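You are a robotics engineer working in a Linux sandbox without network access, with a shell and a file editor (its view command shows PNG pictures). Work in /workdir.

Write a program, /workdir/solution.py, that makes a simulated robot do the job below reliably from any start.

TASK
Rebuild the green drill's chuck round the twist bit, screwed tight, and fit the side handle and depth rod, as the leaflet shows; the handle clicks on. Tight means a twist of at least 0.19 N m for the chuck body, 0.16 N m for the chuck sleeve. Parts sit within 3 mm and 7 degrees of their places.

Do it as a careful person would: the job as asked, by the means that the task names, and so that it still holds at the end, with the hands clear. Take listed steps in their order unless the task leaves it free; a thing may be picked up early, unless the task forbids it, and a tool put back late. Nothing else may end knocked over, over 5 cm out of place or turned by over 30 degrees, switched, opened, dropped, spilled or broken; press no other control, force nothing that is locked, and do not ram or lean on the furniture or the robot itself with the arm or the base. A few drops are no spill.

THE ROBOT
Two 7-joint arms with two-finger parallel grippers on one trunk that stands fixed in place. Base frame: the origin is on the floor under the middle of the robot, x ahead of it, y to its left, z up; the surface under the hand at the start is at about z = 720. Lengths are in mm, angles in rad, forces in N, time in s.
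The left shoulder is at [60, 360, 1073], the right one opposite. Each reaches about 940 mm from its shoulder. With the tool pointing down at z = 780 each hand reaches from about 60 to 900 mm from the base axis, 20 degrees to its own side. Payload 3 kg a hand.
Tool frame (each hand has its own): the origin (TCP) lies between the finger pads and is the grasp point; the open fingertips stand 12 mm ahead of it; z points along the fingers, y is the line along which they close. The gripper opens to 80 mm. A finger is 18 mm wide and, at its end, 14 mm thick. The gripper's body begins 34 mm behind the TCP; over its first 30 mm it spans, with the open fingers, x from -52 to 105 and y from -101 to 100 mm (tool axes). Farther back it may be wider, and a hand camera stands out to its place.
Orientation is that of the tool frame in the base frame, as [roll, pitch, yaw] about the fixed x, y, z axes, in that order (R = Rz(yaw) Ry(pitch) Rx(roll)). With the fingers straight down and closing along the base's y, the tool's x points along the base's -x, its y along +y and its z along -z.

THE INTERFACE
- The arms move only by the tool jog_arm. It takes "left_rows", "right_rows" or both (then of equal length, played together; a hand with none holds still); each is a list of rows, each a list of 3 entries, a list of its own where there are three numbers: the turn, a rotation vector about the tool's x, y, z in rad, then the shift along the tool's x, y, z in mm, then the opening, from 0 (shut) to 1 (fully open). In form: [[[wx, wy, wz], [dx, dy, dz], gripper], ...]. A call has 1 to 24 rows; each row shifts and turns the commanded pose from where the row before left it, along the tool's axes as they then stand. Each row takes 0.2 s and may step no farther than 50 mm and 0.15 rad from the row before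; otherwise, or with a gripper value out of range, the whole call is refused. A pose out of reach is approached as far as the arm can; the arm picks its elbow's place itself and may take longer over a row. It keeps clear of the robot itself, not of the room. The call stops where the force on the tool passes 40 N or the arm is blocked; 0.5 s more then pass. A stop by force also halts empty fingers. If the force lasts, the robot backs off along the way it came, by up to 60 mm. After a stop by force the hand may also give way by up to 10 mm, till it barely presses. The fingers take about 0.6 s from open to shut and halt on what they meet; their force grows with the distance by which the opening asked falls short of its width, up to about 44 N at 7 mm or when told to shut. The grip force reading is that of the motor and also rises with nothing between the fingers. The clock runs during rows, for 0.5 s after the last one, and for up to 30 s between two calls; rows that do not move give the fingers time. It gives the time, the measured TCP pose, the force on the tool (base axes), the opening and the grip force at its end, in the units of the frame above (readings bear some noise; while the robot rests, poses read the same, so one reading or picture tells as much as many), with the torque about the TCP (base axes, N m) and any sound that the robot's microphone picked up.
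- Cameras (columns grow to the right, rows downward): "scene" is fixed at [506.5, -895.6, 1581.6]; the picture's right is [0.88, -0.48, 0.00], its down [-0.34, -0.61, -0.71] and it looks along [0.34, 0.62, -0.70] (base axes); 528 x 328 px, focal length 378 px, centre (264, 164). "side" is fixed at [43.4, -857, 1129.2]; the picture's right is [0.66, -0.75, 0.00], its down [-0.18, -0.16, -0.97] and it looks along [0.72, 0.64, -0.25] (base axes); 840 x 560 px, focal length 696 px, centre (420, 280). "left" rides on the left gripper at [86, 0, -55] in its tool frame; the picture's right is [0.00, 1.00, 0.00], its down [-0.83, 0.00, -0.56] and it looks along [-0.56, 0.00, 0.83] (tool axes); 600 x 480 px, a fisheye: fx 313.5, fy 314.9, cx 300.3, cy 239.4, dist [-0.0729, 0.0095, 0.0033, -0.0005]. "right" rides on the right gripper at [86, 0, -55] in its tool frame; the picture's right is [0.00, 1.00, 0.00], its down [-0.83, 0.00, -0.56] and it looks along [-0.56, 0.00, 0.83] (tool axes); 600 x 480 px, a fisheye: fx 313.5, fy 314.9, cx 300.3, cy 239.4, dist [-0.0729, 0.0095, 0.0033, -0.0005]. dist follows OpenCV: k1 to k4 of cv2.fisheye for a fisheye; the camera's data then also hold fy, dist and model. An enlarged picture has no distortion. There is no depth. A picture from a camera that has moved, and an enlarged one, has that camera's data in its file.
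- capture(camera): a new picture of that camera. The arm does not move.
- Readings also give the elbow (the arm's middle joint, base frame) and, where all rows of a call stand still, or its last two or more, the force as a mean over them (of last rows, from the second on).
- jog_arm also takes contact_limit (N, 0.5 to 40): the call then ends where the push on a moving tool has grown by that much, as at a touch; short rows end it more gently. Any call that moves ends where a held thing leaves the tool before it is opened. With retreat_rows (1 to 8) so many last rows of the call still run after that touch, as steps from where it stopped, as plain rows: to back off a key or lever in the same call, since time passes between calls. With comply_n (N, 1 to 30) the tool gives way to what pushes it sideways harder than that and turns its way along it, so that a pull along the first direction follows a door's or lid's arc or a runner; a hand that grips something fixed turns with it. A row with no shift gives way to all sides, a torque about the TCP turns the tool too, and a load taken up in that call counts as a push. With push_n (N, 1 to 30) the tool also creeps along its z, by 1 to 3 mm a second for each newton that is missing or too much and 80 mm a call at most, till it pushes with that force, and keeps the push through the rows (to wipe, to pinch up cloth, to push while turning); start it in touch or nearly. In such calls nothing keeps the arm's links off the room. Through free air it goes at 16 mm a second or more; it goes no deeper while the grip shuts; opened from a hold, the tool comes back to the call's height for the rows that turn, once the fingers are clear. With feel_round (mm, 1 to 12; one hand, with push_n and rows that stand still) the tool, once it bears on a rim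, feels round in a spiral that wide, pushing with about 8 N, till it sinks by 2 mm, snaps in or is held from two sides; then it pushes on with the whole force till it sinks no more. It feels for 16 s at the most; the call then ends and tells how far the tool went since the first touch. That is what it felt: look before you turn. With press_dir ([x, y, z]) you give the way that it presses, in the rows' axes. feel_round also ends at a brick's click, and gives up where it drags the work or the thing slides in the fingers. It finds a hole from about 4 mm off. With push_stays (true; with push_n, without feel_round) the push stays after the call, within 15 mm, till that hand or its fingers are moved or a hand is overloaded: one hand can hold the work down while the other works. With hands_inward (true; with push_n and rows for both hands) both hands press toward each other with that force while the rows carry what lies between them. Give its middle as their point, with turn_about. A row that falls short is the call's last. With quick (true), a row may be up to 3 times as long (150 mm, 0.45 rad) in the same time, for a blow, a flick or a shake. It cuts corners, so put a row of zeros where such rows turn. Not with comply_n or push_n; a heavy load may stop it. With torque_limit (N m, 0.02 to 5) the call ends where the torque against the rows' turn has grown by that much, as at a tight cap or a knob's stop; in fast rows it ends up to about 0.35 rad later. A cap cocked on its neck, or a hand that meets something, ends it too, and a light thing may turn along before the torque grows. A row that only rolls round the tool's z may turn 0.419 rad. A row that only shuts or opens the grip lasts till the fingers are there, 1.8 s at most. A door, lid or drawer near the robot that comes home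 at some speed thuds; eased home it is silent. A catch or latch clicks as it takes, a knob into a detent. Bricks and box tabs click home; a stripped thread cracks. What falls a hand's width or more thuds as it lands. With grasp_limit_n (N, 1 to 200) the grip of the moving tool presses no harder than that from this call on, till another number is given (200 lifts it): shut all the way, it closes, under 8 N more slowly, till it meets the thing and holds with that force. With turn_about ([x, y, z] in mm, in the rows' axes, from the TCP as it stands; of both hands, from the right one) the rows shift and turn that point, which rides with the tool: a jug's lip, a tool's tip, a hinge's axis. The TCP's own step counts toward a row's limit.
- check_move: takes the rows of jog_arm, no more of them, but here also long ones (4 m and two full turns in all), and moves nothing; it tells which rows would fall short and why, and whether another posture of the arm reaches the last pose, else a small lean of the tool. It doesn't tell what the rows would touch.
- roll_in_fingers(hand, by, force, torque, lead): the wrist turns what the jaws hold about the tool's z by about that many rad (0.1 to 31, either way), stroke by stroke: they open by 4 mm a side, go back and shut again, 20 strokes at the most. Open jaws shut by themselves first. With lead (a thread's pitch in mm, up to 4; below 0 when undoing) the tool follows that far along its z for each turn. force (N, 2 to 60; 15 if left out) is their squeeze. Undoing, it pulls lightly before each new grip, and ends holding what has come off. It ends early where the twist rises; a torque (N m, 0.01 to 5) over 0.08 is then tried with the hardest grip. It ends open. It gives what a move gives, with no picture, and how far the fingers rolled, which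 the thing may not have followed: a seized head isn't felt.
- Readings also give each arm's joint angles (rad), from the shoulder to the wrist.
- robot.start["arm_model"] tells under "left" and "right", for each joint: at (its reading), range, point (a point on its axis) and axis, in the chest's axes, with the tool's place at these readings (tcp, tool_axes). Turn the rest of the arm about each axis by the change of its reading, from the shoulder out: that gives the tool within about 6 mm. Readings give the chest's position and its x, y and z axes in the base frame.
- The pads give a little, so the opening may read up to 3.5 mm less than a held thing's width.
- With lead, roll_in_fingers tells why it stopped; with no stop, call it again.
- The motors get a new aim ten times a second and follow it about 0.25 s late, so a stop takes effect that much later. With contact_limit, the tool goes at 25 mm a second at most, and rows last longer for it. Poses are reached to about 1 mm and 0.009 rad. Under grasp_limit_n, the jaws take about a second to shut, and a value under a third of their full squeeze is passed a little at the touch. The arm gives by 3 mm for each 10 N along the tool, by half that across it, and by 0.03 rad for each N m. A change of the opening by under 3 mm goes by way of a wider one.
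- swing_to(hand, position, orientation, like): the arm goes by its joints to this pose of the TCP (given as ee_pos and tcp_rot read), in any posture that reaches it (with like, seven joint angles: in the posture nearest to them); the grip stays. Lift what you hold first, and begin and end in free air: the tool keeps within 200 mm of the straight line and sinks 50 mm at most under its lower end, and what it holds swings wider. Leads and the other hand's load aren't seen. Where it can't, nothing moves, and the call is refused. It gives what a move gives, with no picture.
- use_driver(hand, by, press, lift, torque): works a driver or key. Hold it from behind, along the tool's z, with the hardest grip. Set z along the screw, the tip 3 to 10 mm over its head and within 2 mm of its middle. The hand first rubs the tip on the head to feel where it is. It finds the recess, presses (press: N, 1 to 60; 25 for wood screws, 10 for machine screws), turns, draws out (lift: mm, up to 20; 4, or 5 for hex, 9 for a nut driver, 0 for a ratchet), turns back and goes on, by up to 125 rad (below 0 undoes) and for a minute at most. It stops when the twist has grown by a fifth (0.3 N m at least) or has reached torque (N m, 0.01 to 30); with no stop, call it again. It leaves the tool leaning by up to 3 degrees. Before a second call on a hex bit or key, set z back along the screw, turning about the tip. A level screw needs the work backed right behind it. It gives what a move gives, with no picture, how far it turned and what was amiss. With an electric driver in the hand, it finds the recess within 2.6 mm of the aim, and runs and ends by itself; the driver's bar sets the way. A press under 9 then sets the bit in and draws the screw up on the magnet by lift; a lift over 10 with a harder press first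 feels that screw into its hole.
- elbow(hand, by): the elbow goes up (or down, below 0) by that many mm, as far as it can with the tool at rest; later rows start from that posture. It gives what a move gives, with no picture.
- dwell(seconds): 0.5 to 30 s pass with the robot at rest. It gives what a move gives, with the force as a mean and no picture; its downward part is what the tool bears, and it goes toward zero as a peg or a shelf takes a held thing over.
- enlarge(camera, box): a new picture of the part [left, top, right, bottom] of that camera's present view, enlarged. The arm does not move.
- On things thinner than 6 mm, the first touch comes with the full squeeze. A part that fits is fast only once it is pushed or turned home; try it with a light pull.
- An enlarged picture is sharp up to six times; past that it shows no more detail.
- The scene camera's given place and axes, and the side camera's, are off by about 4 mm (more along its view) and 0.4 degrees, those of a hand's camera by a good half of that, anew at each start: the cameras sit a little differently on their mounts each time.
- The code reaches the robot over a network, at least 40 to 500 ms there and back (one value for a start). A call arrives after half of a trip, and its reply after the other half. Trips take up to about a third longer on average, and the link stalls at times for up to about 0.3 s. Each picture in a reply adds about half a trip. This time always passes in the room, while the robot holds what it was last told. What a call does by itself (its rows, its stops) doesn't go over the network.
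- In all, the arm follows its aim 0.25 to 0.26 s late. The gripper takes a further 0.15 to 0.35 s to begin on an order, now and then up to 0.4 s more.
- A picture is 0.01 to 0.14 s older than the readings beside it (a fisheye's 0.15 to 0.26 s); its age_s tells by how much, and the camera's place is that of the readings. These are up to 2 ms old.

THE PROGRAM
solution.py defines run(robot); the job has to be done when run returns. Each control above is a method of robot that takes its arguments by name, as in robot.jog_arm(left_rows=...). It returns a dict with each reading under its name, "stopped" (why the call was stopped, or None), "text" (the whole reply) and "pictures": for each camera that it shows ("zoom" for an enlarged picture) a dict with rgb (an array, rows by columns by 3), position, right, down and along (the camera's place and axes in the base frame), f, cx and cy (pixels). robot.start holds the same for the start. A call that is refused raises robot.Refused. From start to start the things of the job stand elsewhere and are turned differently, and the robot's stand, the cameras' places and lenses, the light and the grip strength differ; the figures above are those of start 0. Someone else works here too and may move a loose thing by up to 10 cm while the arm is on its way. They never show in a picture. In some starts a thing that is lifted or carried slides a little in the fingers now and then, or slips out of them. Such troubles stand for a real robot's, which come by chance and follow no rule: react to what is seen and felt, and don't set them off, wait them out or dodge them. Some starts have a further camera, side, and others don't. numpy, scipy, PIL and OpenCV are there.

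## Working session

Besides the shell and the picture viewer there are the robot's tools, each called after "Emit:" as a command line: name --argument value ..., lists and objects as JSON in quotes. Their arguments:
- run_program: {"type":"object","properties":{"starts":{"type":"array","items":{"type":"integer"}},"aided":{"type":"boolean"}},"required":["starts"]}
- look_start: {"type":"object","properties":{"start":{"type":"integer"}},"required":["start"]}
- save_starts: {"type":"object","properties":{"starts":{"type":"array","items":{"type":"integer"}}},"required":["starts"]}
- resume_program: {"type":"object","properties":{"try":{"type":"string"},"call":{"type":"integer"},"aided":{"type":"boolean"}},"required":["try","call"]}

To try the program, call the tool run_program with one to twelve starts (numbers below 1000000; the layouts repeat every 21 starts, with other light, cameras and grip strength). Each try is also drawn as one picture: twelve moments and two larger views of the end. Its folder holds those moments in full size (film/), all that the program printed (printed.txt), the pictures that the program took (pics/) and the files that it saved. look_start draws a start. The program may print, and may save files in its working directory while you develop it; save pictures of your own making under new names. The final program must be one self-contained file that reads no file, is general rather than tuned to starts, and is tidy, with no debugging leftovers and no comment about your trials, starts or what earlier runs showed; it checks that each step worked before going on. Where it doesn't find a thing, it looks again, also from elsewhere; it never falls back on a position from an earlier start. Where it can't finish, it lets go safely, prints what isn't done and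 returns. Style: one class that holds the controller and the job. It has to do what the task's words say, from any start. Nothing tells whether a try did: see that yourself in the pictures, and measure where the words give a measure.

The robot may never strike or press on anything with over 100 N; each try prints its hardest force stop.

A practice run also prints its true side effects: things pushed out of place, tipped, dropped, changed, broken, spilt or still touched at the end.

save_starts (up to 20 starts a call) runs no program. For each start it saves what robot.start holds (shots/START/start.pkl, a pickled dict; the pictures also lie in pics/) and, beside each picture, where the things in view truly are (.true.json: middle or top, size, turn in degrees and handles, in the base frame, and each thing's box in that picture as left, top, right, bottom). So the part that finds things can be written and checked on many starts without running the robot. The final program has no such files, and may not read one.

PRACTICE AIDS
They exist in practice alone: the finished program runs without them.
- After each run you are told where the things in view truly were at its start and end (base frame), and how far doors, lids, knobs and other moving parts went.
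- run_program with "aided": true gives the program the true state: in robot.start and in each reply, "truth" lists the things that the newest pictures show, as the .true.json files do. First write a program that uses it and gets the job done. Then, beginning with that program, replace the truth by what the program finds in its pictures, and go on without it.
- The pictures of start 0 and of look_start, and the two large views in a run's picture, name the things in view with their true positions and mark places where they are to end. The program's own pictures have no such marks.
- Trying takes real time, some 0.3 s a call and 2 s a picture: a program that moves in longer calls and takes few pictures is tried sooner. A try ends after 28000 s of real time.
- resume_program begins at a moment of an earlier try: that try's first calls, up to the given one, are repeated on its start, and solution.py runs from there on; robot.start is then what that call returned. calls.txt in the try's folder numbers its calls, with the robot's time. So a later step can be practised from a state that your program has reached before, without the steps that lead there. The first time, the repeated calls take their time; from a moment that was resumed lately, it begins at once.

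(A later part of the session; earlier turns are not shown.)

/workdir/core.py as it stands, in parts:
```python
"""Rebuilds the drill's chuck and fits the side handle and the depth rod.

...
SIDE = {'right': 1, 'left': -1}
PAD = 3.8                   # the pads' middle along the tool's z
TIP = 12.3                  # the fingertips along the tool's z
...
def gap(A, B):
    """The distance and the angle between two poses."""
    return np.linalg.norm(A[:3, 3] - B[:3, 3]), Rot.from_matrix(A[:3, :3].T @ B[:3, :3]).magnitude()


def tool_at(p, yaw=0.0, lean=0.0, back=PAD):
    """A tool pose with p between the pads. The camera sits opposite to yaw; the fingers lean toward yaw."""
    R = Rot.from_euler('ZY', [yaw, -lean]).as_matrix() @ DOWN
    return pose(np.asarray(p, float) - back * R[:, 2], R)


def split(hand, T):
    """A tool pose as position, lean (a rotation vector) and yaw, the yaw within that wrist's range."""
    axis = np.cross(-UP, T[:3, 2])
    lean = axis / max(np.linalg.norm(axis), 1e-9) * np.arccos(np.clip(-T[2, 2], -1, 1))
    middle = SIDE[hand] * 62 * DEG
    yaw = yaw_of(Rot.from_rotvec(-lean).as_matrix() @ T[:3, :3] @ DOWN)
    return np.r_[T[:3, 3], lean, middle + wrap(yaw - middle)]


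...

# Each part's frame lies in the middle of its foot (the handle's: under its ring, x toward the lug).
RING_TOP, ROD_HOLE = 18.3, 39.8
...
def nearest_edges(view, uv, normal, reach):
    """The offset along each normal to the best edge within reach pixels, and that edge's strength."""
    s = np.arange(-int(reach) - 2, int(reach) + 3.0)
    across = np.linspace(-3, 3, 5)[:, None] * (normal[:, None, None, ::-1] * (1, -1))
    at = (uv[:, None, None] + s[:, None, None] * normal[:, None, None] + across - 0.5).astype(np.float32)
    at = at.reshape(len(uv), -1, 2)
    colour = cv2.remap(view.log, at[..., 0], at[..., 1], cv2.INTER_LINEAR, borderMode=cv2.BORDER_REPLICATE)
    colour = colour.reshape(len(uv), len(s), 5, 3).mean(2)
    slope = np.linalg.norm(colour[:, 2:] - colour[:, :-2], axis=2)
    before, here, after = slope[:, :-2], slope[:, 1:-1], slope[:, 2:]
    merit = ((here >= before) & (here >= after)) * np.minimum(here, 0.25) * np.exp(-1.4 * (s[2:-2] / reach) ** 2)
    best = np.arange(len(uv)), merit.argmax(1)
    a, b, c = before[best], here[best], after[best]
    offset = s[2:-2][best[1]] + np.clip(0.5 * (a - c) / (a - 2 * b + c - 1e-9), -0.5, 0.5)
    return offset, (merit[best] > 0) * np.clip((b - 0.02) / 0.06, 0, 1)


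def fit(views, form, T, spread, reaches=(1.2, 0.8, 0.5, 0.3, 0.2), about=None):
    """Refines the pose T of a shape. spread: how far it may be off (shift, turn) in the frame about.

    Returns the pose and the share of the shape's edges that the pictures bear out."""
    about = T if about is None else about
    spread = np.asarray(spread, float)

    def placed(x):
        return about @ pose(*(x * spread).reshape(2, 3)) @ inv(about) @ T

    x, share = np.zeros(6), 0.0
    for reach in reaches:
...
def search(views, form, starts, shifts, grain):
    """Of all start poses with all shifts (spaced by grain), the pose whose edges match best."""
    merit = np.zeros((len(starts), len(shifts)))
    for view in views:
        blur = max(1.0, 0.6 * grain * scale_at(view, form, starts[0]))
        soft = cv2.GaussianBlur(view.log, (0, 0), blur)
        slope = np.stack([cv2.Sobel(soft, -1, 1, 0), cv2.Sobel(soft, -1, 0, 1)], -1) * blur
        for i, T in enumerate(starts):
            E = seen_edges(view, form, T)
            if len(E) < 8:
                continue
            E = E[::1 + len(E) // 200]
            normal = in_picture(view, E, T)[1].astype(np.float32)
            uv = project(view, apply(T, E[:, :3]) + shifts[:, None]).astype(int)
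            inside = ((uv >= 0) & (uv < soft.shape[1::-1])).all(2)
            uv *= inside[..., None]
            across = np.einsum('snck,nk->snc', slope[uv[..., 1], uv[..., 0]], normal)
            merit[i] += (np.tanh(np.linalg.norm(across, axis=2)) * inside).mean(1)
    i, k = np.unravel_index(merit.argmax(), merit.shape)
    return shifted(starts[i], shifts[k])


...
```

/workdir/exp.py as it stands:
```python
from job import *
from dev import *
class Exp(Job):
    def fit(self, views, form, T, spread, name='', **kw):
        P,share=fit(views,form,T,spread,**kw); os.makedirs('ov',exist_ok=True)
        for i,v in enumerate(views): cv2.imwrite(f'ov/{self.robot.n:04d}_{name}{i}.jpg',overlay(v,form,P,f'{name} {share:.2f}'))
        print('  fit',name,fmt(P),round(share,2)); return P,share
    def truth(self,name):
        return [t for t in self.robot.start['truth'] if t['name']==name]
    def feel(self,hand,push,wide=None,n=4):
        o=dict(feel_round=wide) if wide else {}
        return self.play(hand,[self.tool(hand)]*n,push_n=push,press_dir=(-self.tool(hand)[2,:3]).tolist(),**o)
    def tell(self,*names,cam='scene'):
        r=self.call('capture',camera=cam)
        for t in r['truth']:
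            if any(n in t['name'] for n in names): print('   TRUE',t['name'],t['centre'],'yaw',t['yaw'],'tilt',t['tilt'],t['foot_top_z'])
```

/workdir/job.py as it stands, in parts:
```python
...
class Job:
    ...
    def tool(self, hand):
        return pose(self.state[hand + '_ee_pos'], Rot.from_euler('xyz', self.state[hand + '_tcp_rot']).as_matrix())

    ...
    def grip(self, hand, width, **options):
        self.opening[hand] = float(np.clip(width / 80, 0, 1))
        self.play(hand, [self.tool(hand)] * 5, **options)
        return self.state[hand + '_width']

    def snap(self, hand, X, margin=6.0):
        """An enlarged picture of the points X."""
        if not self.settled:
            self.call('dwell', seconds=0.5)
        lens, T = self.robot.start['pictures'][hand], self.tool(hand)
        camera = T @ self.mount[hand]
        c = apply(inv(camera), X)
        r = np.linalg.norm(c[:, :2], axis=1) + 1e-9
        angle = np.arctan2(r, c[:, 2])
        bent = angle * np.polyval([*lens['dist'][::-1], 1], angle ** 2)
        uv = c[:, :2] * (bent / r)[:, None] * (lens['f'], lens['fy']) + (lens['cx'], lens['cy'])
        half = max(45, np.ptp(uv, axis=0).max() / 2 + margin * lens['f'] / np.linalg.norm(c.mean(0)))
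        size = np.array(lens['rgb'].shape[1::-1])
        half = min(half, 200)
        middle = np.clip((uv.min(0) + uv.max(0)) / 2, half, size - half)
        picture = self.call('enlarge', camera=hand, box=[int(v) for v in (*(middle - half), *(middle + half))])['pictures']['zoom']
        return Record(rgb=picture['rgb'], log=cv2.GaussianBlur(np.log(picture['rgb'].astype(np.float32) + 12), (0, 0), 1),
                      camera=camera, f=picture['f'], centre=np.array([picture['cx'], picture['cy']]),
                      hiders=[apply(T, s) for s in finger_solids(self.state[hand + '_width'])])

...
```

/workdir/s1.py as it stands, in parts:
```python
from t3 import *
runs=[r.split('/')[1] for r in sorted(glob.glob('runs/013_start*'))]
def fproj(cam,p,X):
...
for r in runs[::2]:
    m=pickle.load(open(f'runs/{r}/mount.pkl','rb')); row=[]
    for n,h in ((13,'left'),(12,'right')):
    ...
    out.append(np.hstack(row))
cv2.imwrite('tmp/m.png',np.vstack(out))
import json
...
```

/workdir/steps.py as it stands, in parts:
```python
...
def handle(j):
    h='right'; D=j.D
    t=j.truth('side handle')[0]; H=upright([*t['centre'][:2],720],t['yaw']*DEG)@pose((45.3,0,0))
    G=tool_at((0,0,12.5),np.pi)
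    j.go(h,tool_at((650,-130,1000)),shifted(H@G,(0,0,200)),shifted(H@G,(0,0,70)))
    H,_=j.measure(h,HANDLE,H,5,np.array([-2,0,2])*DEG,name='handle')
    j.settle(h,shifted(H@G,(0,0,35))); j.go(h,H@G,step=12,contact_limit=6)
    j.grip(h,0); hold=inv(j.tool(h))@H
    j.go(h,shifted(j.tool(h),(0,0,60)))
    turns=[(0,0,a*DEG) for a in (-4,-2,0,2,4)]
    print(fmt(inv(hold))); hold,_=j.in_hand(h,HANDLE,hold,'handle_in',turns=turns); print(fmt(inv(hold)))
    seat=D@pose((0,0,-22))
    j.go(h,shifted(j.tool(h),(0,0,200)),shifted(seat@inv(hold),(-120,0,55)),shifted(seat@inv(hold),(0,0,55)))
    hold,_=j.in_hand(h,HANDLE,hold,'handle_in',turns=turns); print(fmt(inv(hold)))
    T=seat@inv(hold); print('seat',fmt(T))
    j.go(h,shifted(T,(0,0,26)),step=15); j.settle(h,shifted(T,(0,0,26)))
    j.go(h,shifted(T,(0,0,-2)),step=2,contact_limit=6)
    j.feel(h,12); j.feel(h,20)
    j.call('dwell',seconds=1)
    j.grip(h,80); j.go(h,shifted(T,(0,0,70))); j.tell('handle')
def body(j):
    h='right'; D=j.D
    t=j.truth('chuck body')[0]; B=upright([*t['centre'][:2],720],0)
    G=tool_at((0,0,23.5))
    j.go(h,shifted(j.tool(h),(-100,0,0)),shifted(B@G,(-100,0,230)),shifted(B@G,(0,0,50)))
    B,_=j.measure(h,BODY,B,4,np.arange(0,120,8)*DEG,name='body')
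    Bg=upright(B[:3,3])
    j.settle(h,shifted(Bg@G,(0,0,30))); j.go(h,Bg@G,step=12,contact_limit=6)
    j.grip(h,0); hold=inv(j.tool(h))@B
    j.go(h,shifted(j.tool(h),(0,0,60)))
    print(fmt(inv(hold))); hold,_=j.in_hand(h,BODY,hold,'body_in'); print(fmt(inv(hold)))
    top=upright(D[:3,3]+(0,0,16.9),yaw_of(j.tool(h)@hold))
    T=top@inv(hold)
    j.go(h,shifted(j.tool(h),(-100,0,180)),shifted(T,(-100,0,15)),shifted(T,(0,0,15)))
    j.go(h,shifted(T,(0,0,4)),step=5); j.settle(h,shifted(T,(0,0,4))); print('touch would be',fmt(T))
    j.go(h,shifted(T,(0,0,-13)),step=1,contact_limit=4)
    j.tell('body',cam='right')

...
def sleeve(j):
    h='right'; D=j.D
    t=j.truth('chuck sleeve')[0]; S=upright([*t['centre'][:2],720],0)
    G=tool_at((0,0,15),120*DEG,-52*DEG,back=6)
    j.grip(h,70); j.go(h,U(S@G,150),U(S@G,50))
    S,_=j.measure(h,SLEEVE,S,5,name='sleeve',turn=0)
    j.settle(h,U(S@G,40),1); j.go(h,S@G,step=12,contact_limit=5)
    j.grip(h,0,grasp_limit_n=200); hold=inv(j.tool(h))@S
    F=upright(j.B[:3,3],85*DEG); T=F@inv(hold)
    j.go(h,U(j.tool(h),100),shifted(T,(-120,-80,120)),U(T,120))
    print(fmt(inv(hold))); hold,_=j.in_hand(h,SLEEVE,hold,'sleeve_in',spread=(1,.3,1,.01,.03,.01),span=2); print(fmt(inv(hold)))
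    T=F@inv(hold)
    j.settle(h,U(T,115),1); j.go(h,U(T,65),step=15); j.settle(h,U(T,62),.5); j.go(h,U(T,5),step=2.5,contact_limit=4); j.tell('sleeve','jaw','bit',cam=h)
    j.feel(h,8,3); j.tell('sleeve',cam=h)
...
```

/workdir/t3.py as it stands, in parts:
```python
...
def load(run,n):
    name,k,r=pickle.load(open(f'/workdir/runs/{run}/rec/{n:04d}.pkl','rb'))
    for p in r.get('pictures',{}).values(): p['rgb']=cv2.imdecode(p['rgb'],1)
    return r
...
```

```bash
cd /workdir && mkdir -p old && cp core.py job.py steps.py exp.py old/
cat > a.py <<'E'
"""Rebuilds the drill's chuck round the twist bit and fits the side handle and the depth rod.

Lengths are in mm and angles in rad. A pose is a 4 x 4 matrix; a hold is the pose of a part in the
tool's frame. Things are found as patches in the hand cameras' pictures and measured by fitting
their edges. A part that no hand can take straight to its place is set down and gripped anew.
"""
from itertools import product
from types import SimpleNamespace as Record

import cv2
import numpy as np
from scipy.sparse.csgraph import shortest_path
from scipy.spatial import ConvexHull, cKDTree
from scipy.spatial.transform import Rotation as Rot

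DEG = np.pi / 180
UP = np.array([0.0, 0.0, 1.0])
DOWN = np.diag([-1.0, 1.0, -1.0])
SIDE = {'right': 1, 'left': -1}
TABLE = 720.0
PAD = 3.8                   # the pads' middle along the tool's z


# ---------------------------------------------------------------- poses

def pose(p=(0, 0, 0), turn=(0, 0, 0)):
    T = np.eye(4)
    T[:3, :3] = turn if np.ndim(turn) == 2 else Rot.from_rotvec(turn).as_matrix()
    T[:3, 3] = p
    return T


def upright(p=(0, 0, 0), yaw=0.0):
    return pose(p, yaw * UP)


def inv(T):
    return np.linalg.inv(T)


def apply(T, X):
    return np.asarray(X, float) @ T[:3, :3].T + T[:3, 3]


def shifted(T, by):
    return pose(by) @ T


def raised(T, by):
    return shifted(T, by * UP)


def turned(T, centre, turn):
    return pose(centre, turn) @ shifted(T, -np.asarray(centre))


def yaw_of(T):
    return np.arctan2(T[1, 0], T[0, 0])


def wrap(a, period=2 * np.pi):
    return (a + period / 2) % period - period / 2


def gap(A, B):
    """The distance and the angle between two poses."""
    return np.linalg.norm(A[:3, 3] - B[:3, 3]), Rot.from_matrix(A[:3, :3].T @ B[:3, :3]).magnitude()


def swing(a, b):
    """The shortest turn from the direction a to the direction b, as a rotation vector."""
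    axis = np.cross(a, b)
    size = np.linalg.norm(axis)
    return (axis / size if size > 1e-9 else np.array([0.0, 1.0, 0.0])) * np.arctan2(size, np.dot(a, b))


def tool_at(p, yaw=0.0, lean=0.0, back=PAD):
    """A tool pose with p between the pads. The camera sits opposite to yaw; the fingers lean toward yaw."""
    R = Rot.from_euler('ZY', [yaw, -lean]).as_matrix() @ DOWN
    return pose(np.asarray(p, float) - back * R[:, 2], R)


def split(hand, T):
    """A tool pose as position, lean (a rotation vector) and yaw, the yaw within that wrist's range."""
    lean = swing(-UP, T[:3, 2])
    middle = SIDE[hand] * 62 * DEG
    yaw = yaw_of(Rot.from_rotvec(-lean).as_matrix() @ T[:3, :3] @ DOWN)
    return np.r_[T[:3, 3], lean, middle + wrap(yaw - middle)]


def line(hand, A, B, step, turn, eased=False):
    """The poses after A on the straight way to B; if eased, they close up toward both ends."""
    a = split(hand, A)
    d = split(hand, B) - a
    n = max(np.linalg.norm(d[:3]) / step, (np.linalg.norm(d[3:6]) + abs(d[6])) / turn, 0.1)
    n = int(np.ceil(1.5 * n + 1 if eased else n))
    s = np.arange(1, n + 1) / n
    s = s * s * (3 - 2 * s) if eased else s
    return [pose(v[:3], v[3:6]) @ upright(yaw=v[6]) @ pose(turn=DOWN) for v in a + np.outer(s, d)]


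# ---------------------------------------------------------------- shapes
# A shape has convex solids, whose outline is seen, and marks: edges on its faces. An edge is
# sampled as rows of point, direction and the normal of its face.

def lathe(*profile, at=(0, 0)):
    a = np.arange(48) * np.pi / 24
    return np.vstack([np.c_[at[0] + r * np.cos(a), at[1] + r * np.sin(a), np.full(48, z)] for r, z in profile])


def mirrored(*corners):
    return np.array([(x, s * y, z) for x, y, z in corners for s in (-1, 1)], float)


def block(lo, hi):
    return np.array(list(product(*zip(lo, hi))), float)


def circle(r, z, n, at=(0, 0), flank=False):
    a = (np.arange(n) + 0.5) * 2 * np.pi / n
    out = np.c_[np.cos(a), np.sin(a), np.zeros(n)]
    return np.c_[r * out + (*at, z), np.cross(UP, out), out if flank else np.tile(UP, (n, 1))]


def segment(a, b, n, normal=UP):
    a, b = np.array(a, float), np.array(b, float)
    along = np.linspace(0.15, 0.85, n)[:, None]
    return np.c_[a + along * (b - a), np.tile(np.r_[(b - a) / np.linalg.norm(b - a), normal], (n, 1))]


def polygon(corners, n, normal=UP):
    return np.vstack([segment(a, b, n, normal) for a, b in zip(corners, np.roll(corners, -1, 0))])


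def rectangle(lo, hi, z, n):
    return polygon([(lo[0], lo[1], z), (hi[0], lo[1], z), (hi[0], hi[1], z), (lo[0], hi[1], z)], n)


def shape(solids=(), marks=(), step=1.5, floor=-np.inf):
    """step: the spacing of the outline's samples; floor: the height under which it is hidden."""
    marks = np.vstack(marks) if len(marks) else np.zeros((0, 9))
    return Record(solids=list(solids), marks=marks, step=step, floor=floor, points=np.vstack([*solids, marks[:, :3]]))


def sunk(form, depth):
    """A shape that stands that deep in a hole."""
    return shape(form.solids, step=form.step, floor=depth + 1)


def finger_edges(width, side):
    ends = np.array([[(7.91, 9.6, 10.22), (8.49, 9.41, -4.6)], [(9.04, 8.1, -4.82), (-8.88, 8.1, -4.87)],
                     [(8.51, 0, -4.6), (8.49, 9.41, -4.6)], [(-8.46, -0.11, -4.88), (-8.88, 8.1, -4.87)],
                     [(5.85, -0.21, 12.33), (8.34, 14.18, 10.8)], [(8.34, 14.18, 10.8), (8.21, 14.45, -5.25)]])
    return np.vstack([segment(a, b, 14, (1, 0, 0)) for a, b in (ends + (0, width / 2, 0)) * (1, side, 1)])


def finger_solids(width):
    w = width / 2
    tip = block((-9.3, w - 0.5, -5.5), (9.3, w + 15, 12.8))
    shank = np.vstack([block((-9.5, w + 7.5, -5), (9.5, w + 17, -5)), block((-12, w + 15, -36), (12, w + 32, -22))])
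    return [s * (1, side, 1) for s in (tip, shank) for side in (-1, 1)]


def hand_boxes(width):
    """Boxes round the fingers, the gripper's body, its camera and the wrist, in the tool's frame."""
    w = width / 2
    finger = np.array([[(-8.5, w, -5), (8.5, w + 14.5, 12.3)], [(-10, w + 8, -34), (10, w + 27, -5)]])
    rest = [[(-25, -103, -130), (25, 103, -34)], [(-52, -22, -90), (-25, 22, -46)], [(72, -16, -90), (111, 16, -50)],
            [(25, -10, -108), (74, 10, -70)], [(-20, -92, -152), (62, 0, -108)], [(-47, -47, -280), (47, 47, -108)]]
    return np.vstack([finger, np.sort(finger * (1, -1, 1), 1), rest])


# The drill's frame lies on top of its collar, with x along the pistol grip.
NOSE_HEIGHT = 220.0
NOSE = shape(marks=[circle(4.9, 16.9, 24), circle(8.9, 3.85, 30, flank=True), circle(8.9, 0, 24, flank=True),
                    circle(19.55, 0, 60, flank=True), circle(21.4, -1.8, 60, flank=True),
                    circle(21.4, -21.9, 60, flank=True), circle(26.9, -21.9, 50, flank=True)])
PLATE = block((-71, -58, -220), (188, 73, -204))
DRILL = shape(marks=[rectangle(PLATE[0], PLATE[-1], -204, 24)[:48], rectangle(PLATE[0], PLATE[-1], -204, 24)[72:],
                     *[circle(5, -203, 10, at) for at in ((175, -45), (-56, -45), (175, 59))], NOSE.marks[::3]])
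DRILL_BULK = [lathe((9, 0), (5, 17)), lathe((27, -22), (21.4, 0)),
              lathe((28, -22), (38, -60), (42, -85), (42, -204)), block((30, -22, -204), (150, 22, -140)),
              block((-44, 33, -204), (44, 57, -58)), block((65, 20, -204), (180, 72, -160))]

# The rack's frame lies in the middle of its top, with x along the rows of holes.
RACK_HEIGHT = 34.5
RACK_BULK = block((-85, -45, -RACK_HEIGHT), (85, 45, 0))
RACK = shape([lathe((7.5, 0.5), (7.5, 12.5), at=(60, 25)), lathe((3, 12), (3, 95), at=(60, 25))],
             [rectangle(RACK_BULK[0], RACK_BULK[-1], 0, 20), circle(4.5, 1, 10, (75, 0)), circle(4.5, 1, 10, (-75, 0))], 6)
JAW_HOLES = [(-50, -25, -9.5), (0, -25, -9.5), (50, -25, -9.5)]
BIT_HOLES = [(0, 25, -28.5), (-60, 25, -28.5)]
ROD_HOLE = (60, 25, -29.5)

# The leaflet's frame lies in the middle of its lower edge, with y toward its back.
PAGE = np.array([(-210, 0, 0), (210, 0, 0), (210, 134, 265), (-210, 134, 265)], float)
LEAFLET = shape(marks=[polygon(PAGE, 30, (0, -0.89, 0.45))])
LEAFLET_BULK = np.vstack([PAGE, PAGE[:2] + (0, 193, 0)])

# Each part's frame lies in the middle of its foot (the handle's: under its ring, x toward the lug).
RING_TOP, LUG = 18.3, 39.8
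HANDLE = shape(
    [lathe((28.85, 0), (28.85, RING_TOP)), block((27, -7.4, 0), (47.5, 7.4, RING_TOP)),
     block((-46, -9, 0), (-27, 9, RING_TOP)),
     lathe((10, 42), (14.9, 48), (14.9, 134), (12, 138))[:, ::-1] * (-1, 1, 1) + (0, 0, 15)],
    [circle(21.65, RING_TOP, 60), circle(3.3, RING_TOP, 16, (LUG, 0))], step=3)

BODY_TOP, SLOT, SLOT_DEPTH = 33.0, 9.15, 15.0
SLOTS = [rectangle((4.86, -3.3), (13.44, 3.3), BODY_TOP, 7) @ np.kron(np.eye(3), upright(yaw=k * 120 * DEG)[:3, :3])
         for k in range(3)]
FACE = shape(marks=[circle(3.3, BODY_TOP, 20), circle(14.3, BODY_TOP, 36), *SLOTS])
BODY = shape([lathe((19.4, 1), (19.4, 8)), lathe((15.2, 8), (15.2, 32), (14.3, BODY_TOP))], [FACE.marks[:56]], step=2)

SLEEVE = shape([lathe((20.5, 0), (21.3, 1.5), (21.3, 21), (14.06, 36))],
               [circle(10.67, 36, 40), circle(14.06, 36, 40)], step=2)

JAW = shape([block((-4, -3, 0), (4, 3, 15.8)),
             mirrored((4, 3, 15.8), (-3.2, 3, 15.8), (-5.8, 0.7, 15.8), (-0.6, 3, 30.7), (-3.2, 3, 30.7),
                      (-5.8, 0.7, 30.7), (-1, 2.4, 32), (-4.8, 0.7, 32))], step=0.6)

BIT = shape([lathe((2.6, 0), (3, 0.5), (3, 91), (0.3, 93))], step=1.2)
ROD = shape([lathe((2.6, 0), (3, 0.5), (3, 124.5), (2.6, 125)), lathe((7.5, 30), (7.5, 42))], step=1.2)


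def edges(form, eye, hiders=()):
    """The edges of a shape that are seen from eye: rows of point and direction."""
    look = form.points.mean(0) - eye
    look /= np.linalg.norm(look)
    right = np.cross(look, (0.31, 0.52, 0.79))
    right /= np.linalg.norm(right)
    plane = np.c_[right, np.cross(look, right)]

    def flat(X):
        return (X - eye) @ plane / np.maximum((X - eye) @ look, 1)[:, None]

    def outside(E, hull):
        return (flat(E[:, :3]) @ hull.equations[:, :2].T + hull.equations[:, 2]).max(1) > 1e-3

    hulls = [ConvexHull(flat(s)) for s in form.solids]
    found = [form.marks[((eye - form.marks[:, :3]) * form.marks[:, 6:]).sum(1) > 0, :6]]
    for solid, hull in zip(form.solids, hulls):
        corner = solid[hull.vertices]
        side = np.roll(corner, -1, 0) - corner
        length = np.linalg.norm(side, axis=1)
        s = np.arange(form.step / 2, length.sum(), form.step)
        i = np.searchsorted(np.cumsum(length), s)
        along = side[i] / length[i, None]
        E = np.c_[corner[i] + along * (s - np.cumsum(length)[i] + length[i])[:, None], along]
        for other in hulls:
            if other is not hull:
                E = E[outside(E, other)]
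        found.append(E[E[:, 2] > form.floor])
    E = np.vstack(found)
    for solid in hiders:
        E = E[outside(E, ConvexHull(flat(solid)))]
    return E


# ---------------------------------------------------------------- fitting shapes to pictures

def view_of(picture, camera, hiders=()):
    """A picture with its lens, its camera's pose and the solids that may hide a part of it."""
    return Record(log=cv2.GaussianBlur(np.log(picture['rgb'].astype(np.float32) + 12), (0, 0), 1), camera=camera,
                  f=np.array([picture['f'], picture.get('fy') or picture['f']]), dist=picture.get('dist'),
                  centre=np.array([picture['cx'], picture['cy']]), hiders=list(hiders))


def project(view, X):
    c = apply(inv(view.camera), X)
    flat = c[..., :2] / np.maximum(c[..., 2:], 1)
    if view.dist is not None:
        r = np.linalg.norm(flat, axis=-1, keepdims=True) + 1e-9
        flat = flat * np.arctan(r) * np.polyval([*view.dist[::-1], 1], np.arctan(r) ** 2) / r
    return view.f * flat + view.centre


def seen_edges(view, form, T):
    hiders = [apply(inv(T), s) for s in view.hiders]
    return edges(form, apply(inv(T), view.camera[:3, 3]), hiders)


def in_picture(view, E, T):
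    """Where edges lie in a picture, their normals, and which of them are inside it."""
    uv = project(view, apply(T, E[:, :3]))
    along = project(view, apply(T, E[:, :3] + 0.05 * E[:, 3:])) - uv
    along /= np.linalg.norm(along, axis=1, keepdims=True) + 1e-12
    inside = ((uv > 4) & (uv < np.array(view.log.shape[1::-1]) - 4)).all(1)
    return uv, along[:, ::-1] * (1, -1), inside


def scale_at(view, form, T):
    return view.f[0] / np.linalg.norm(apply(T, form.points.mean(0)) - view.camera[:3, 3])


def nearest_edges(view, uv, normal, reach):
    """The offset along each normal to the best edge within reach pixels, and that edge's strength."""
    s = np.arange(-int(reach) - 2, int(reach) + 3.0)
    across = np.linspace(-3, 3, 5)[:, None] * (normal[:, None, None, ::-1] * (1, -1))
    at = (uv[:, None, None] + s[:, None, None] * normal[:, None, None] + across - 0.5).astype(np.float32)
    at = at.reshape(len(uv), -1, 2)
    colour = cv2.remap(view.log, at[..., 0], at[..., 1], cv2.INTER_LINEAR, borderMode=cv2.BORDER_REPLICATE)
    colour = colour.reshape(len(uv), len(s), 5, 3).mean(2)
    slope = np.linalg.norm(colour[:, 2:] - colour[:, :-2], axis=2)
    before, here, after = slope[:, :-2], slope[:, 1:-1], slope[:, 2:]
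    merit = ((here >= before) & (here >= after)) * np.minimum(here, 0.25) * np.exp(-1.4 * (s[2:-2] / reach) ** 2)
    best = np.arange(len(uv)), merit.argmax(1)
    a, b, c = before[best], here[best], after[best]
    offset = s[2:-2][best[1]] + np.clip(0.5 * (a - c) / (a - 2 * b + c - 1e-9), -0.5, 0.5)
    return offset, (merit[best] > 0) * np.clip((b - 0.02) / 0.06, 0, 1)


def fit(views, form, T, spread, about=None, reaches=(1.2, 0.8, 0.5, 0.3, 0.2)):
    """Refines the pose T of a shape. spread: how far it may be off (shift, turn) in the frame about.

    Returns the pose and the share of the shape's edges that the pictures bear out."""
    about = upright(apply(T, form.points.mean(0))) if about is None else about
    spread = np.asarray(spread, float)

    def placed(x):
        return about @ pose(*(x * spread).reshape(2, 3)) @ inv(about) @ T

    x, share = np.zeros(6), 0.0
    for reach in reaches:
        found = []
        for view in views:
            E = seen_edges(view, form, placed(x))
            uv, normal, inside = in_picture(view, E, placed(x))
            if inside.sum() >= 8:
                E, uv, normal = E[inside], uv[inside], normal[inside]
                pixels = max(3.0, reach * scale_at(view, form, T))
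                slope = [((project(view, apply(placed(x + 1e-3 * e), E[:, :3])) - uv) * normal).sum(1) for e in np.eye(6)]
                found.append((1e3 * np.transpose(slope), *nearest_edges(view, uv, normal, pixels), np.full(len(E), pixels)))
        if not found:
            return T, 0.0
        J, miss, weight, size = map(np.concatenate, zip(*found))
        step = np.zeros(6)
        for _ in range(12):
            w = 0.3 * weight / (1 + (4 * (miss - J @ step) / size) ** 2) ** 1.5
            step = np.linalg.solve(J.T @ (J * w[:, None]) + np.eye(6), J.T @ (w * miss) - x)
        x = x + step
        share = np.mean(np.minimum(2 * weight, 1) * (abs(miss - J @ step) < 0.6 * size))
    return placed(x), share


def search(views, form, starts, grain, *spans):
    """The pose whose edges match best, of all start poses shifted by up to each span either way."""
    shifts = np.zeros((1, 3))
    for span in np.array(spans, float):
        n = int(np.ceil(np.linalg.norm(span) / grain))
        shifts = (shifts[:, None] + np.linspace(-1, 1, 2 * n + 1)[:, None] * span).reshape(-1, 3)
    merit = np.zeros((len(starts), len(shifts)))
    for view in views:
        blur = max(1.0, 0.6 * grain * scale_at(view, form, starts[0]))
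        soft = cv2.GaussianBlur(view.log, (0, 0), blur)
        slope = np.stack([cv2.Sobel(soft, -1, 1, 0), cv2.Sobel(soft, -1, 0, 1)], -1) * blur
        for i, T in enumerate(starts):
            E = seen_edges(view, form, T)
            E = E[in_picture(view, E, T)[2]]
            if len(E) < 8:
                continue
            E = E[::1 + len(E) // 150]
            normal = in_picture(view, E, T)[1].astype(np.float32)
            uv = project(view, apply(T, E[:, :3]) + shifts[:, None]).astype(int)
            inside = ((uv >= 0) & (uv < soft.shape[1::-1])).all(2)
            uv *= inside[..., None]
            across = np.einsum('snck,nk->snc', slope[uv[..., 1], uv[..., 0]], normal)
            merit[i] += (np.tanh(np.linalg.norm(across, axis=2)) * inside).mean(1)
    i, k = np.unravel_index(merit.argmax(), merit.shape)
    return shifted(starts[i], shifts[k])


def search_level(views, form, T, grain, span, yaws=(0,)):
    """Searches round the pose T in its level plane."""
    starts = [turned(T, apply(T, form.points.mean(0)), a * DEG * UP) for a in yaws]
    return search(views, form, starts, grain, (span, 0, 0), (0, span, 0))


# ---------------------------------------------------------------- finding things on the table

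CELL = 2.0
CHART = np.stack(np.meshgrid(np.arange(500, 1100, CELL), np.arange(-700, 600, CELL), [0.0], indexing='ij'), -1)[:, :, 0]


def chart(view, z, bulk=()):
    """A wide view redrawn on the level z, as the colour's departure from the wood's; nan where hidden."""
    free = np.zeros(view.log.shape[:2], np.uint8)
    cv2.circle(free, tuple(int(c) for c in view.centre), int(0.98 * view.f[0]), 1, -1)
    free[int(0.85 * len(free)):] = 0
    for solid in (*view.hiders, *bulk):
        cv2.fillConvexPoly(free, cv2.convexHull(project(view, solid).astype(np.int32)), 0)
    uv = (project(view, CHART + z * UP) - 0.5).astype(np.float32)
    colour = cv2.remap(view.log, uv, None, cv2.INTER_LINEAR)
    colour[cv2.remap(free, uv, None, cv2.INTER_NEAREST) == 0] = np.nan
    return colour - np.nanmedian(colour[20:170], (0, 1))


def strongest(views, z, tint, size):
    """The place on the level z that is most strongly tinted over about size mm."""
    level = sum(np.clip(np.nan_to_num(chart(view, z) @ tint), 0, 0.5) for view in views)
    level = cv2.GaussianBlur(level, (0, 0), size / CELL)
    return CHART[np.unravel_index(level.argmax(), level.shape)] + z * UP


def patches(view, form, starts, bulk):
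    """Poses in which a part would cover a dark or grey patch of a wide view, the likeliest first."""
    found, charts = [], {}
    for T in starts:
        middle = apply(T, (form.points.min(0) + form.points.max(0)) / 2)
        z = round(middle[2])
        if z not in charts:
            colour = chart(view, z, bulk)
            dark = np.nan_to_num(-colour.mean(2))
            dark -= (cv2.medianBlur(np.clip(128 + 100 * dark, 0, 255).astype(np.uint8), 61) - 128.0) / 100
            odd = np.maximum((colour[..., 2] - colour[..., 0] - 0.05) / 0.1, (dark - 0.15) / 0.35)
            charts[z] = np.nan_to_num(np.clip(odd, 0, 1), nan=0.2).astype(np.float32)
        half = int(np.linalg.norm(np.ptp(form.points, axis=0)) / 2 / CELL) + 10
        stamp = np.zeros((2 * half + 1,) * 2, np.uint8)
        for solid in form.solids:
            corners = np.round((apply(T, solid) - middle)[:, 1::-1] / CELL + half).astype(np.int32)
            cv2.fillConvexPoly(stamp, cv2.convexHull(corners), 1)
        away = cv2.distanceTransform(1 - stamp, cv2.DIST_L2, 3) * CELL
        border = (away > 3 + 0.15 * (z - TABLE)) & (away < 12 + 0.3 * (z - TABLE))
        score = cv2.filter2D(charts[z], -1, stamp / stamp.sum() - border / border.sum())
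        for i, k in np.argwhere((score > 0.25) & (score == cv2.dilate(score, np.ones((15, 15))))):
            found.append((score[i, k], CHART[i, k], shifted(T, (CHART[i, k] - middle) * (1, 1, 0))))
    return sorted(found, key=lambda entry: -entry[0])
E
cat > s2.py <<'E'
import sys,pickle,glob,time,cv2,numpy as np
from a import *
np.set_printoptions(precision=1, suppress=True, linewidth=220)
def load(run,n):
    name,k,r=pickle.load(open(f'/workdir/runs/{run}/rec/{n:04d}.pkl','rb'))
    for p in r.get('pictures',{}).values(): p['rgb']=cv2.imdecode(p['rgb'],1)
    return r
def toolof(r,h): return pose(r[h+'_ee_pos'],Rot.from_euler('xyz',r[h+'_tcp_rot']).as_matrix())
def draw(im,view,form,T,c=(0,255,0)):
    for u,v in project(view,apply(T,seen_edges(view,form,T)[:,:3]))-.5:
        cv2.circle(im,(int(u*16),int(v*16)),10,c,-1,cv2.LINE_AA,4)
out=[]
for r in [r.split('/')[1] for r in sorted(glob.glob('runs/013_start*'))]:
    m=pickle.load(open(f'runs/{r}/mount.pkl','rb')); V=[]; ims=[]
    tr={t['name']:t for t in pickle.load(open(f'runs/{r}/rec/start.pkl','rb'))['truth']}
    for n,h in ((12,'right'),(13,'left')):
        p=load(r,n)['pictures'][h]; T=toolof(load(r,11),h)
        V.append(view_of(p,T@m[h],[apply(T,s) for s in finger_solids(0)])); ims.append(p['rgb'][:,:,::-1].copy())
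    t0=time.time()
    g=strongest(V,TABLE+50,(-1,1,0),25)
    D=search(V,DRILL,[upright((*g[:2],TABLE+NOSE_HEIGHT),a*DEG) for a in range(0,360,5)],5,(50,0,0),(0,50,0))
    D,sd=fit(V,DRILL,D,(5,5,.1,0,0,.1),reaches=(5,4,3,2))
    s=strongest(V[1:],TABLE+41,(1,-1,0),4)
    R=search(V[1:],RACK,[upright((*s[:2],TABLE+RACK_HEIGHT),a*DEG)@pose((-60,-25,0)) for a in range(0,360,3)],2.5,(5,0,0),(0,5,0))
    R,sr=fit(V[1:],RACK,R,(3,3,.1,0,0,.05),reaches=(3,2,2))
    l=strongest(V,TABLE+60,(-.3,0,.9),50)
    L=search(V,LEAFLET,[upright((*l[:2],TABLE),yaw_of(D)+a*DEG) for a in range(-30,31,4)],9,(90,0,0),(0,150,0))
    L,sl=fit(V,LEAFLET,L,(10,10,.1,0,0,.1),reaches=(10,7,5,3))
    print(r,g,D[:3,3],round(yaw_of(D)/DEG,1),round(sd,2),'|',R[:3,3],round(yaw_of(R)/DEG,1),round(sr,2),'|',l,L[:3,3],round(yaw_of(L)/DEG,1),round(sl,2),'true rod',tr['depth rod']['centre'][1],round(time.time()-t0,1))
    bulk=[apply(D,s) for s in DRILL_BULK]+[apply(L,LEAFLET_BULK)]
    for v,im in zip(V,ims):
        draw(im,v,DRILL,D); draw(im,v,RACK,R); draw(im,v,LEAFLET,L,(0,0,255))
        for s in bulk[:-1]: cv2.polylines(im,[cv2.convexHull(project(v,s).astype(np.int32))],True,(255,255,0))
    out.append(np.hstack(ims)[60:])
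    for name,form,yaws in (('side handle',HANDLE,range(0,360,10)),('chuck body',BODY,[0]),('chuck sleeve',SLEEVE,[0])):
        t=tr.get(name); txt=''
        for v in V:
            f=patches(v,form,[upright((0,0,TABLE),a*DEG) for a in yaws],bulk)
            txt+=' | '+' '.join(f'{s:.2f}@{p[0]:.0f},{p[1]:.0f},{yaw_of(T)/DEG:.0f}' for s,p,T in f[:3])
        print('    ',name,t and (t['centre'][:2],t['yaw']),txt)
cv2.imwrite('tmp/m.png',np.vstack([out[i] for i in (0,2,8)]))
E
python s2.py
```

```text
013_start22 [790. -40. 770.] [780.6 -30.7 940. ] -89.6 0.8 | [801.5 230.3 754.5] -89.9 0.95 | [1042.  -92.  780.] [ 950.  -216.3  720. ] -98.1 0.67 true rod 170.0 7.4
     side handle ([691.0, 372.0], 16.0)  | 0.66@702,362,30 0.57@686,348,20 0.54@1084,-700,180 | 0.82@690,368,20 0.62@688,370,-160 0.61@690,368,10
     chuck body ([726.0, -301.0], 74.0)  | 0.89@636,-170,0 0.85@722,-302,0 0.67@824,146,0 | 0.76@718,-280,0 0.76@620,346,0 0.74@634,-150,0
     chuck sleeve ([637.0, -168.0], -172.0)  | 0.96@636,-170,0 0.84@722,-302,0 0.66@822,144,0 | 0.78@634,-152,0 0.74@718,-280,0 0.73@622,346,0
013_start23 [ 790. -152.  770.] [ 779.3 -131.3  940. ] -90.0 0.73 | [799.7 129.8 754.5] -89.6 0.9 | [1098. -652.  780.] [1081.  -788.5  720. ] -59.0 0.38 true rod 70.0 7.3
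     side handle ([656.0, -33.0], -60.0)  | 0.68@654,-36,-60 0.58@652,-36,-70 0.56@644,-30,110 | 0.74@652,-26,-60 0.57@1098,-296,90 0.54@1094,-228,0
     chuck body ([663.0, -268.0], 67.0)  | 0.93@662,-268,0 0.82@778,-376,0 0.71@618,28,0 | 0.74@656,-248,0 0.70@774,-350,0 0.68@670,-280,0
     chuck sleeve ([787.0, -377.0], -50.0)  | 0.90@662,-268,0 0.87@780,-376,0 0.70@618,26,0 | 0.71@656,-250,0 0.69@774,-352,0 0.64@666,-276,0
013_start25 [788. -96. 770.] [778.7 -80.  940. ] -89.8 0.79 | [799.2 179.6 754.5] -89.7 0.97 | [1098. -672.  780.] [1030.1 -769.4  720. ] -59.8 0.39 true rod 120.0 7.2
     side handle ([647.0, -76.0], -56.0)  | 0.77@642,-78,-60 0.56@630,-62,110 0.54@640,-72,120 | 0.79@644,-70,-60 0.59@756,172,-90 0.59@756,186,90
     chuck body ([797.0, -316.0], 0.0)  | 0.83@790,-316,0 0.73@604,-18,0 0.71@822,96,0 | 0.72@548,554,0 0.67@604,-8,0 0.64@784,-300,0
     chuck sleeve ([882.0, -126.0], 10.0)  | 0.81@792,-316,0 0.72@604,-20,0 0.71@866,536,0 | 0.66@548,554,0 0.64@606,-10,0 0.61@784,-298,0
013_start26 [ 786. -156.  770.] [ 780.5 -130.8  940. ] -89.5 0.8 | [798.9 128.9 754.5] -89.8 0.91 | [1098. -644.  780.] [1008.2 -550.8  720. ] -102.6 0.57 true rod 70.0 7.6
     side handle ([696.0, 10.0], 3.0)  | 0.68@692,6,0 0.59@698,10,10 0.58@690,10,-170 | 0.73@694,14,0 0.62@694,14,10 0.60@956,-502,90
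     chuck body ([698.0, -118.0], -122.0)  | 0.83@702,-436,0 0.76@696,-124,0 0.74@620,0,0 | 0.80@500,-292,0 0.76@618,12,0 0.74@694,-408,0
     chuck sleeve ([705.0, -438.0], 64.0)  | 0.90@702,-436,0 0.81@696,-124,0 0.75@622,0,0 | 0.84@500,-292,0 0.78@694,-108,0 0.75@620,12,0
013_start27 [ 792. -150.  770.] [ 779.3 -131.8  940. ] -89.8 0.8 | [800.2 129.7 754.5] -89.8 0.92 | [1098. -700.  780.] [1020.1 -552.4  720. ] -97.5 0.63 true rod 70.0 7.3
     side handle ([666.0, 61.0], 60.0)  | 0.85@662,52,60 0.64@660,50,-120 0.58@658,50,70 | 0.80@664,62,60 0.58@662,56,-120 0.57@664,62,70
     chuck body ([847.0, -344.0], -97.0)  | 0.84@632,-142,0 0.73@836,-342,0 0.68@694,114,0 | 0.74@628,-122,0 0.72@628,-2,0 0.70@640,-152,0
     chuck sleeve ([634.0, -140.0], -134.0)  | 0.92@632,-142,0 0.77@840,-342,0 0.68@820,486,0 | 0.76@628,-124,0 0.72@630,4,0 0.69@638,-148,0
013_start28 [790. -44. 770.] [780.7 -30.5 940. ] -90.0 0.83 | [799.4 228.4 754.5] -90.0 0.96 | [1044. -120.  780.] [ 959.5 -272.1  720. ] -95.3 0.67 true rod 170.0 7.1
     side handle ([710.0, 183.0], -86.0)  | 0.75@708,170,-90 0.62@712,206,-80 0.57@706,232,90 | 0.80@706,182,-90 0.59@708,180,-80 0.53@708,190,100
     chuck body ([782.0, -368.0], -106.0)  | 0.86@664,-338,0 0.80@776,-366,0 0.71@824,146,0 | 0.76@702,252,0 0.75@768,-346,0 0.70@658,-312,0
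     chuck sleeve ([666.0, -340.0], 73.0)  | 0.92@666,-338,0 0.82@778,-366,0 0.69@820,144,0 | 0.72@768,-346,0 0.71@702,250,0 0.71@658,-314,0
013_start29 [786. -52. 770.] [779.7 -30.3 940. ] -89.8 0.79 | [848.8 229.7 754.5] -139.8 0.6 | [1098. -122.  780.] [1031.2 -265.2  720. ] -99.3 0.49 true rod 170.0 7.1
     side handle ([678.0, 208.0], 63.0)  | 0.76@674,200,60 0.69@670,198,70 0.66@1048,-700,180 | 0.72@676,210,60 0.62@674,210,70 0.54@674,204,-120
     chuck body ([823.0, -383.0], -3.0)  | 0.80@814,-382,0 0.70@824,148,0 0.67@640,130,0 | 0.75@810,-356,0 0.73@692,32,0 0.72@644,148,0
     chuck sleeve ([698.0, 23.0], -74.0)  | 0.79@818,-382,0 0.73@694,14,0 0.68@820,146,0 | 0.80@694,30,0 0.73@810,-358,0 0.71@876,-666,0
013_start33 [ 790. -152.  770.] [ 779.4 -131.5  940. ] -89.8 0.79 | [800.  129.9 754.5] -89.7 0.9 | [1098. -308.  780.] [1118.3 -403.7  720. ] -112.8 0.33 true rod 70.0 7.3
     side handle ([636.0, -136.0], 127.0)  | 0.80@634,-138,130 0.59@636,-138,120 0.58@1014,-528,90 | 0.71@632,-126,130 0.66@634,-126,120 0.59@668,-172,-50
     chuck body ([753.0, -532.0], 97.0)  | 0.96@594,-374,0 0.83@746,-528,0 0.69@676,-194,0 | 0.75@590,-346,0 0.72@742,-500,0 0.69@598,-392,0
     chuck sleeve ([594.0, -376.0], -44.0)  | 0.97@592,-374,0 0.83@748,-530,0 0.67@812,486,0 | 0.75@590,-348,0 0.69@742,-502,0 0.67@598,-388,0
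013_start34 [790. -98. 770.] [780.6 -82.7 940. ] -90.0 0.83 | [800.3 178.9 754.5] -89.9 0.99 | [1000. -508.  780.] [ 921.7 -517.7  720. ] -67.7 0.52 true rod 120.0 8.0
     side handle ([660.0, 17.0], 107.0)  | 0.77@658,14,110 0.64@662,16,100 0.58@662,10,-80 | 0.77@658,18,110 0.59@660,18,100 0.57@890,-516,120
     chuck body ([631.0, -243.0], -27.0)  | 0.97@632,-244,0 0.80@750,-408,0 0.72@678,-58,0 | 0.76@626,-228,0 0.72@638,-260,0 0.70@744,-382,0
     chuck sleeve ([757.0, -411.0], -129.0)  | 0.93@632,-244,0 0.88@754,-410,0 0.72@864,534,0 | 0.74@626,-228,0 0.70@744,-384,0 0.67@636,-256,0
013_start35 [ 792. -152.  770.] [ 779.7 -132.3  940. ] -89.7 0.79 | [799.2 128.9 754.5] -89.5 0.94 | [1098. -560.  780.] [1034.2 -478.9  720. ] -59.2 0.37 true rod 70.0 8.0
     side handle ([689.0, 27.0], 86.0)  | 0.79@686,18,90 0.68@688,20,80 0.59@688,16,-100 | 0.77@684,28,90 0.60@686,28,80 0.55@684,24,-90
     chuck body ([740.0, -367.0], 119.0)  | 0.98@596,-236,0 0.87@738,-368,0 0.71@680,-56,0 | 0.76@730,-348,0 0.74@592,-214,0 0.72@600,-246,0
     chuck sleeve ([596.0, -234.0], -113.0)  | 0.98@596,-236,0 0.85@738,-368,0 0.66@808,482,0 | 0.75@592,-216,0 0.73@730,-348,0 0.71@598,-240,0
013_start38 [782. -66. 770.] [778.9 -30.1 940. ] -89.8 0.79 | [798.9 228.8 754.5] -89.3 0.77 | [1098. -580.  780.] [1006.3 -451.6  720. ] -82.9 0.58 true rod 170.0 7.5
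     side handle ([654.0, 251.0], 164.0)  | 0.59@672,234,0 0.59@1076,-700,0 0.59@1054,-700,180 | 0.66@648,252,160 0.58@702,236,-20 0.57@706,240,-10
     chuck body ([639.0, -261.0], 17.0)  | 0.96@638,-262,0 0.80@780,-290,0 0.71@822,148,0 | 0.77@632,-244,0 0.75@774,-268,0 0.72@552,598,0
     chuck sleeve ([789.0, -290.0], -114.0)  | 0.92@638,-262,0 0.85@784,-290,0 0.68@820,148,0 | 0.76@776,-270,0 0.74@632,-244,0 0.70@554,596,0
013_start40 [790. -96. 770.] [780.  -79.6 940. ] -89.7 0.82 | [799.7 179.2 754.5] -89.6 0.94 | [1098. -544.  780.] [1095.5 -463.4  720. ] -62.3 0.39 true rod 120.0 8.1
     side handle ([630.0, -24.0], 120.0)  | 0.81@628,-26,120 0.60@632,-28,-60 0.59@628,-28,130 | 0.80@628,-20,120 0.55@646,-42,110 0.55@634,-30,-60
     chuck body ([584.0, -280.0], -53.0)  | 0.96@584,-280,0 0.79@770,-384,0 0.73@664,-90,0 | 0.77@580,-262,0 0.75@766,-362,0 0.73@1038,-142,0
     chuck sleeve ([779.0, -388.0], 49.0)  | 0.88@582,-280,0 0.86@774,-386,0 0.73@862,536,0 | 0.76@766,-362,0 0.74@580,-264,0 0.71@1036,-142,0
```

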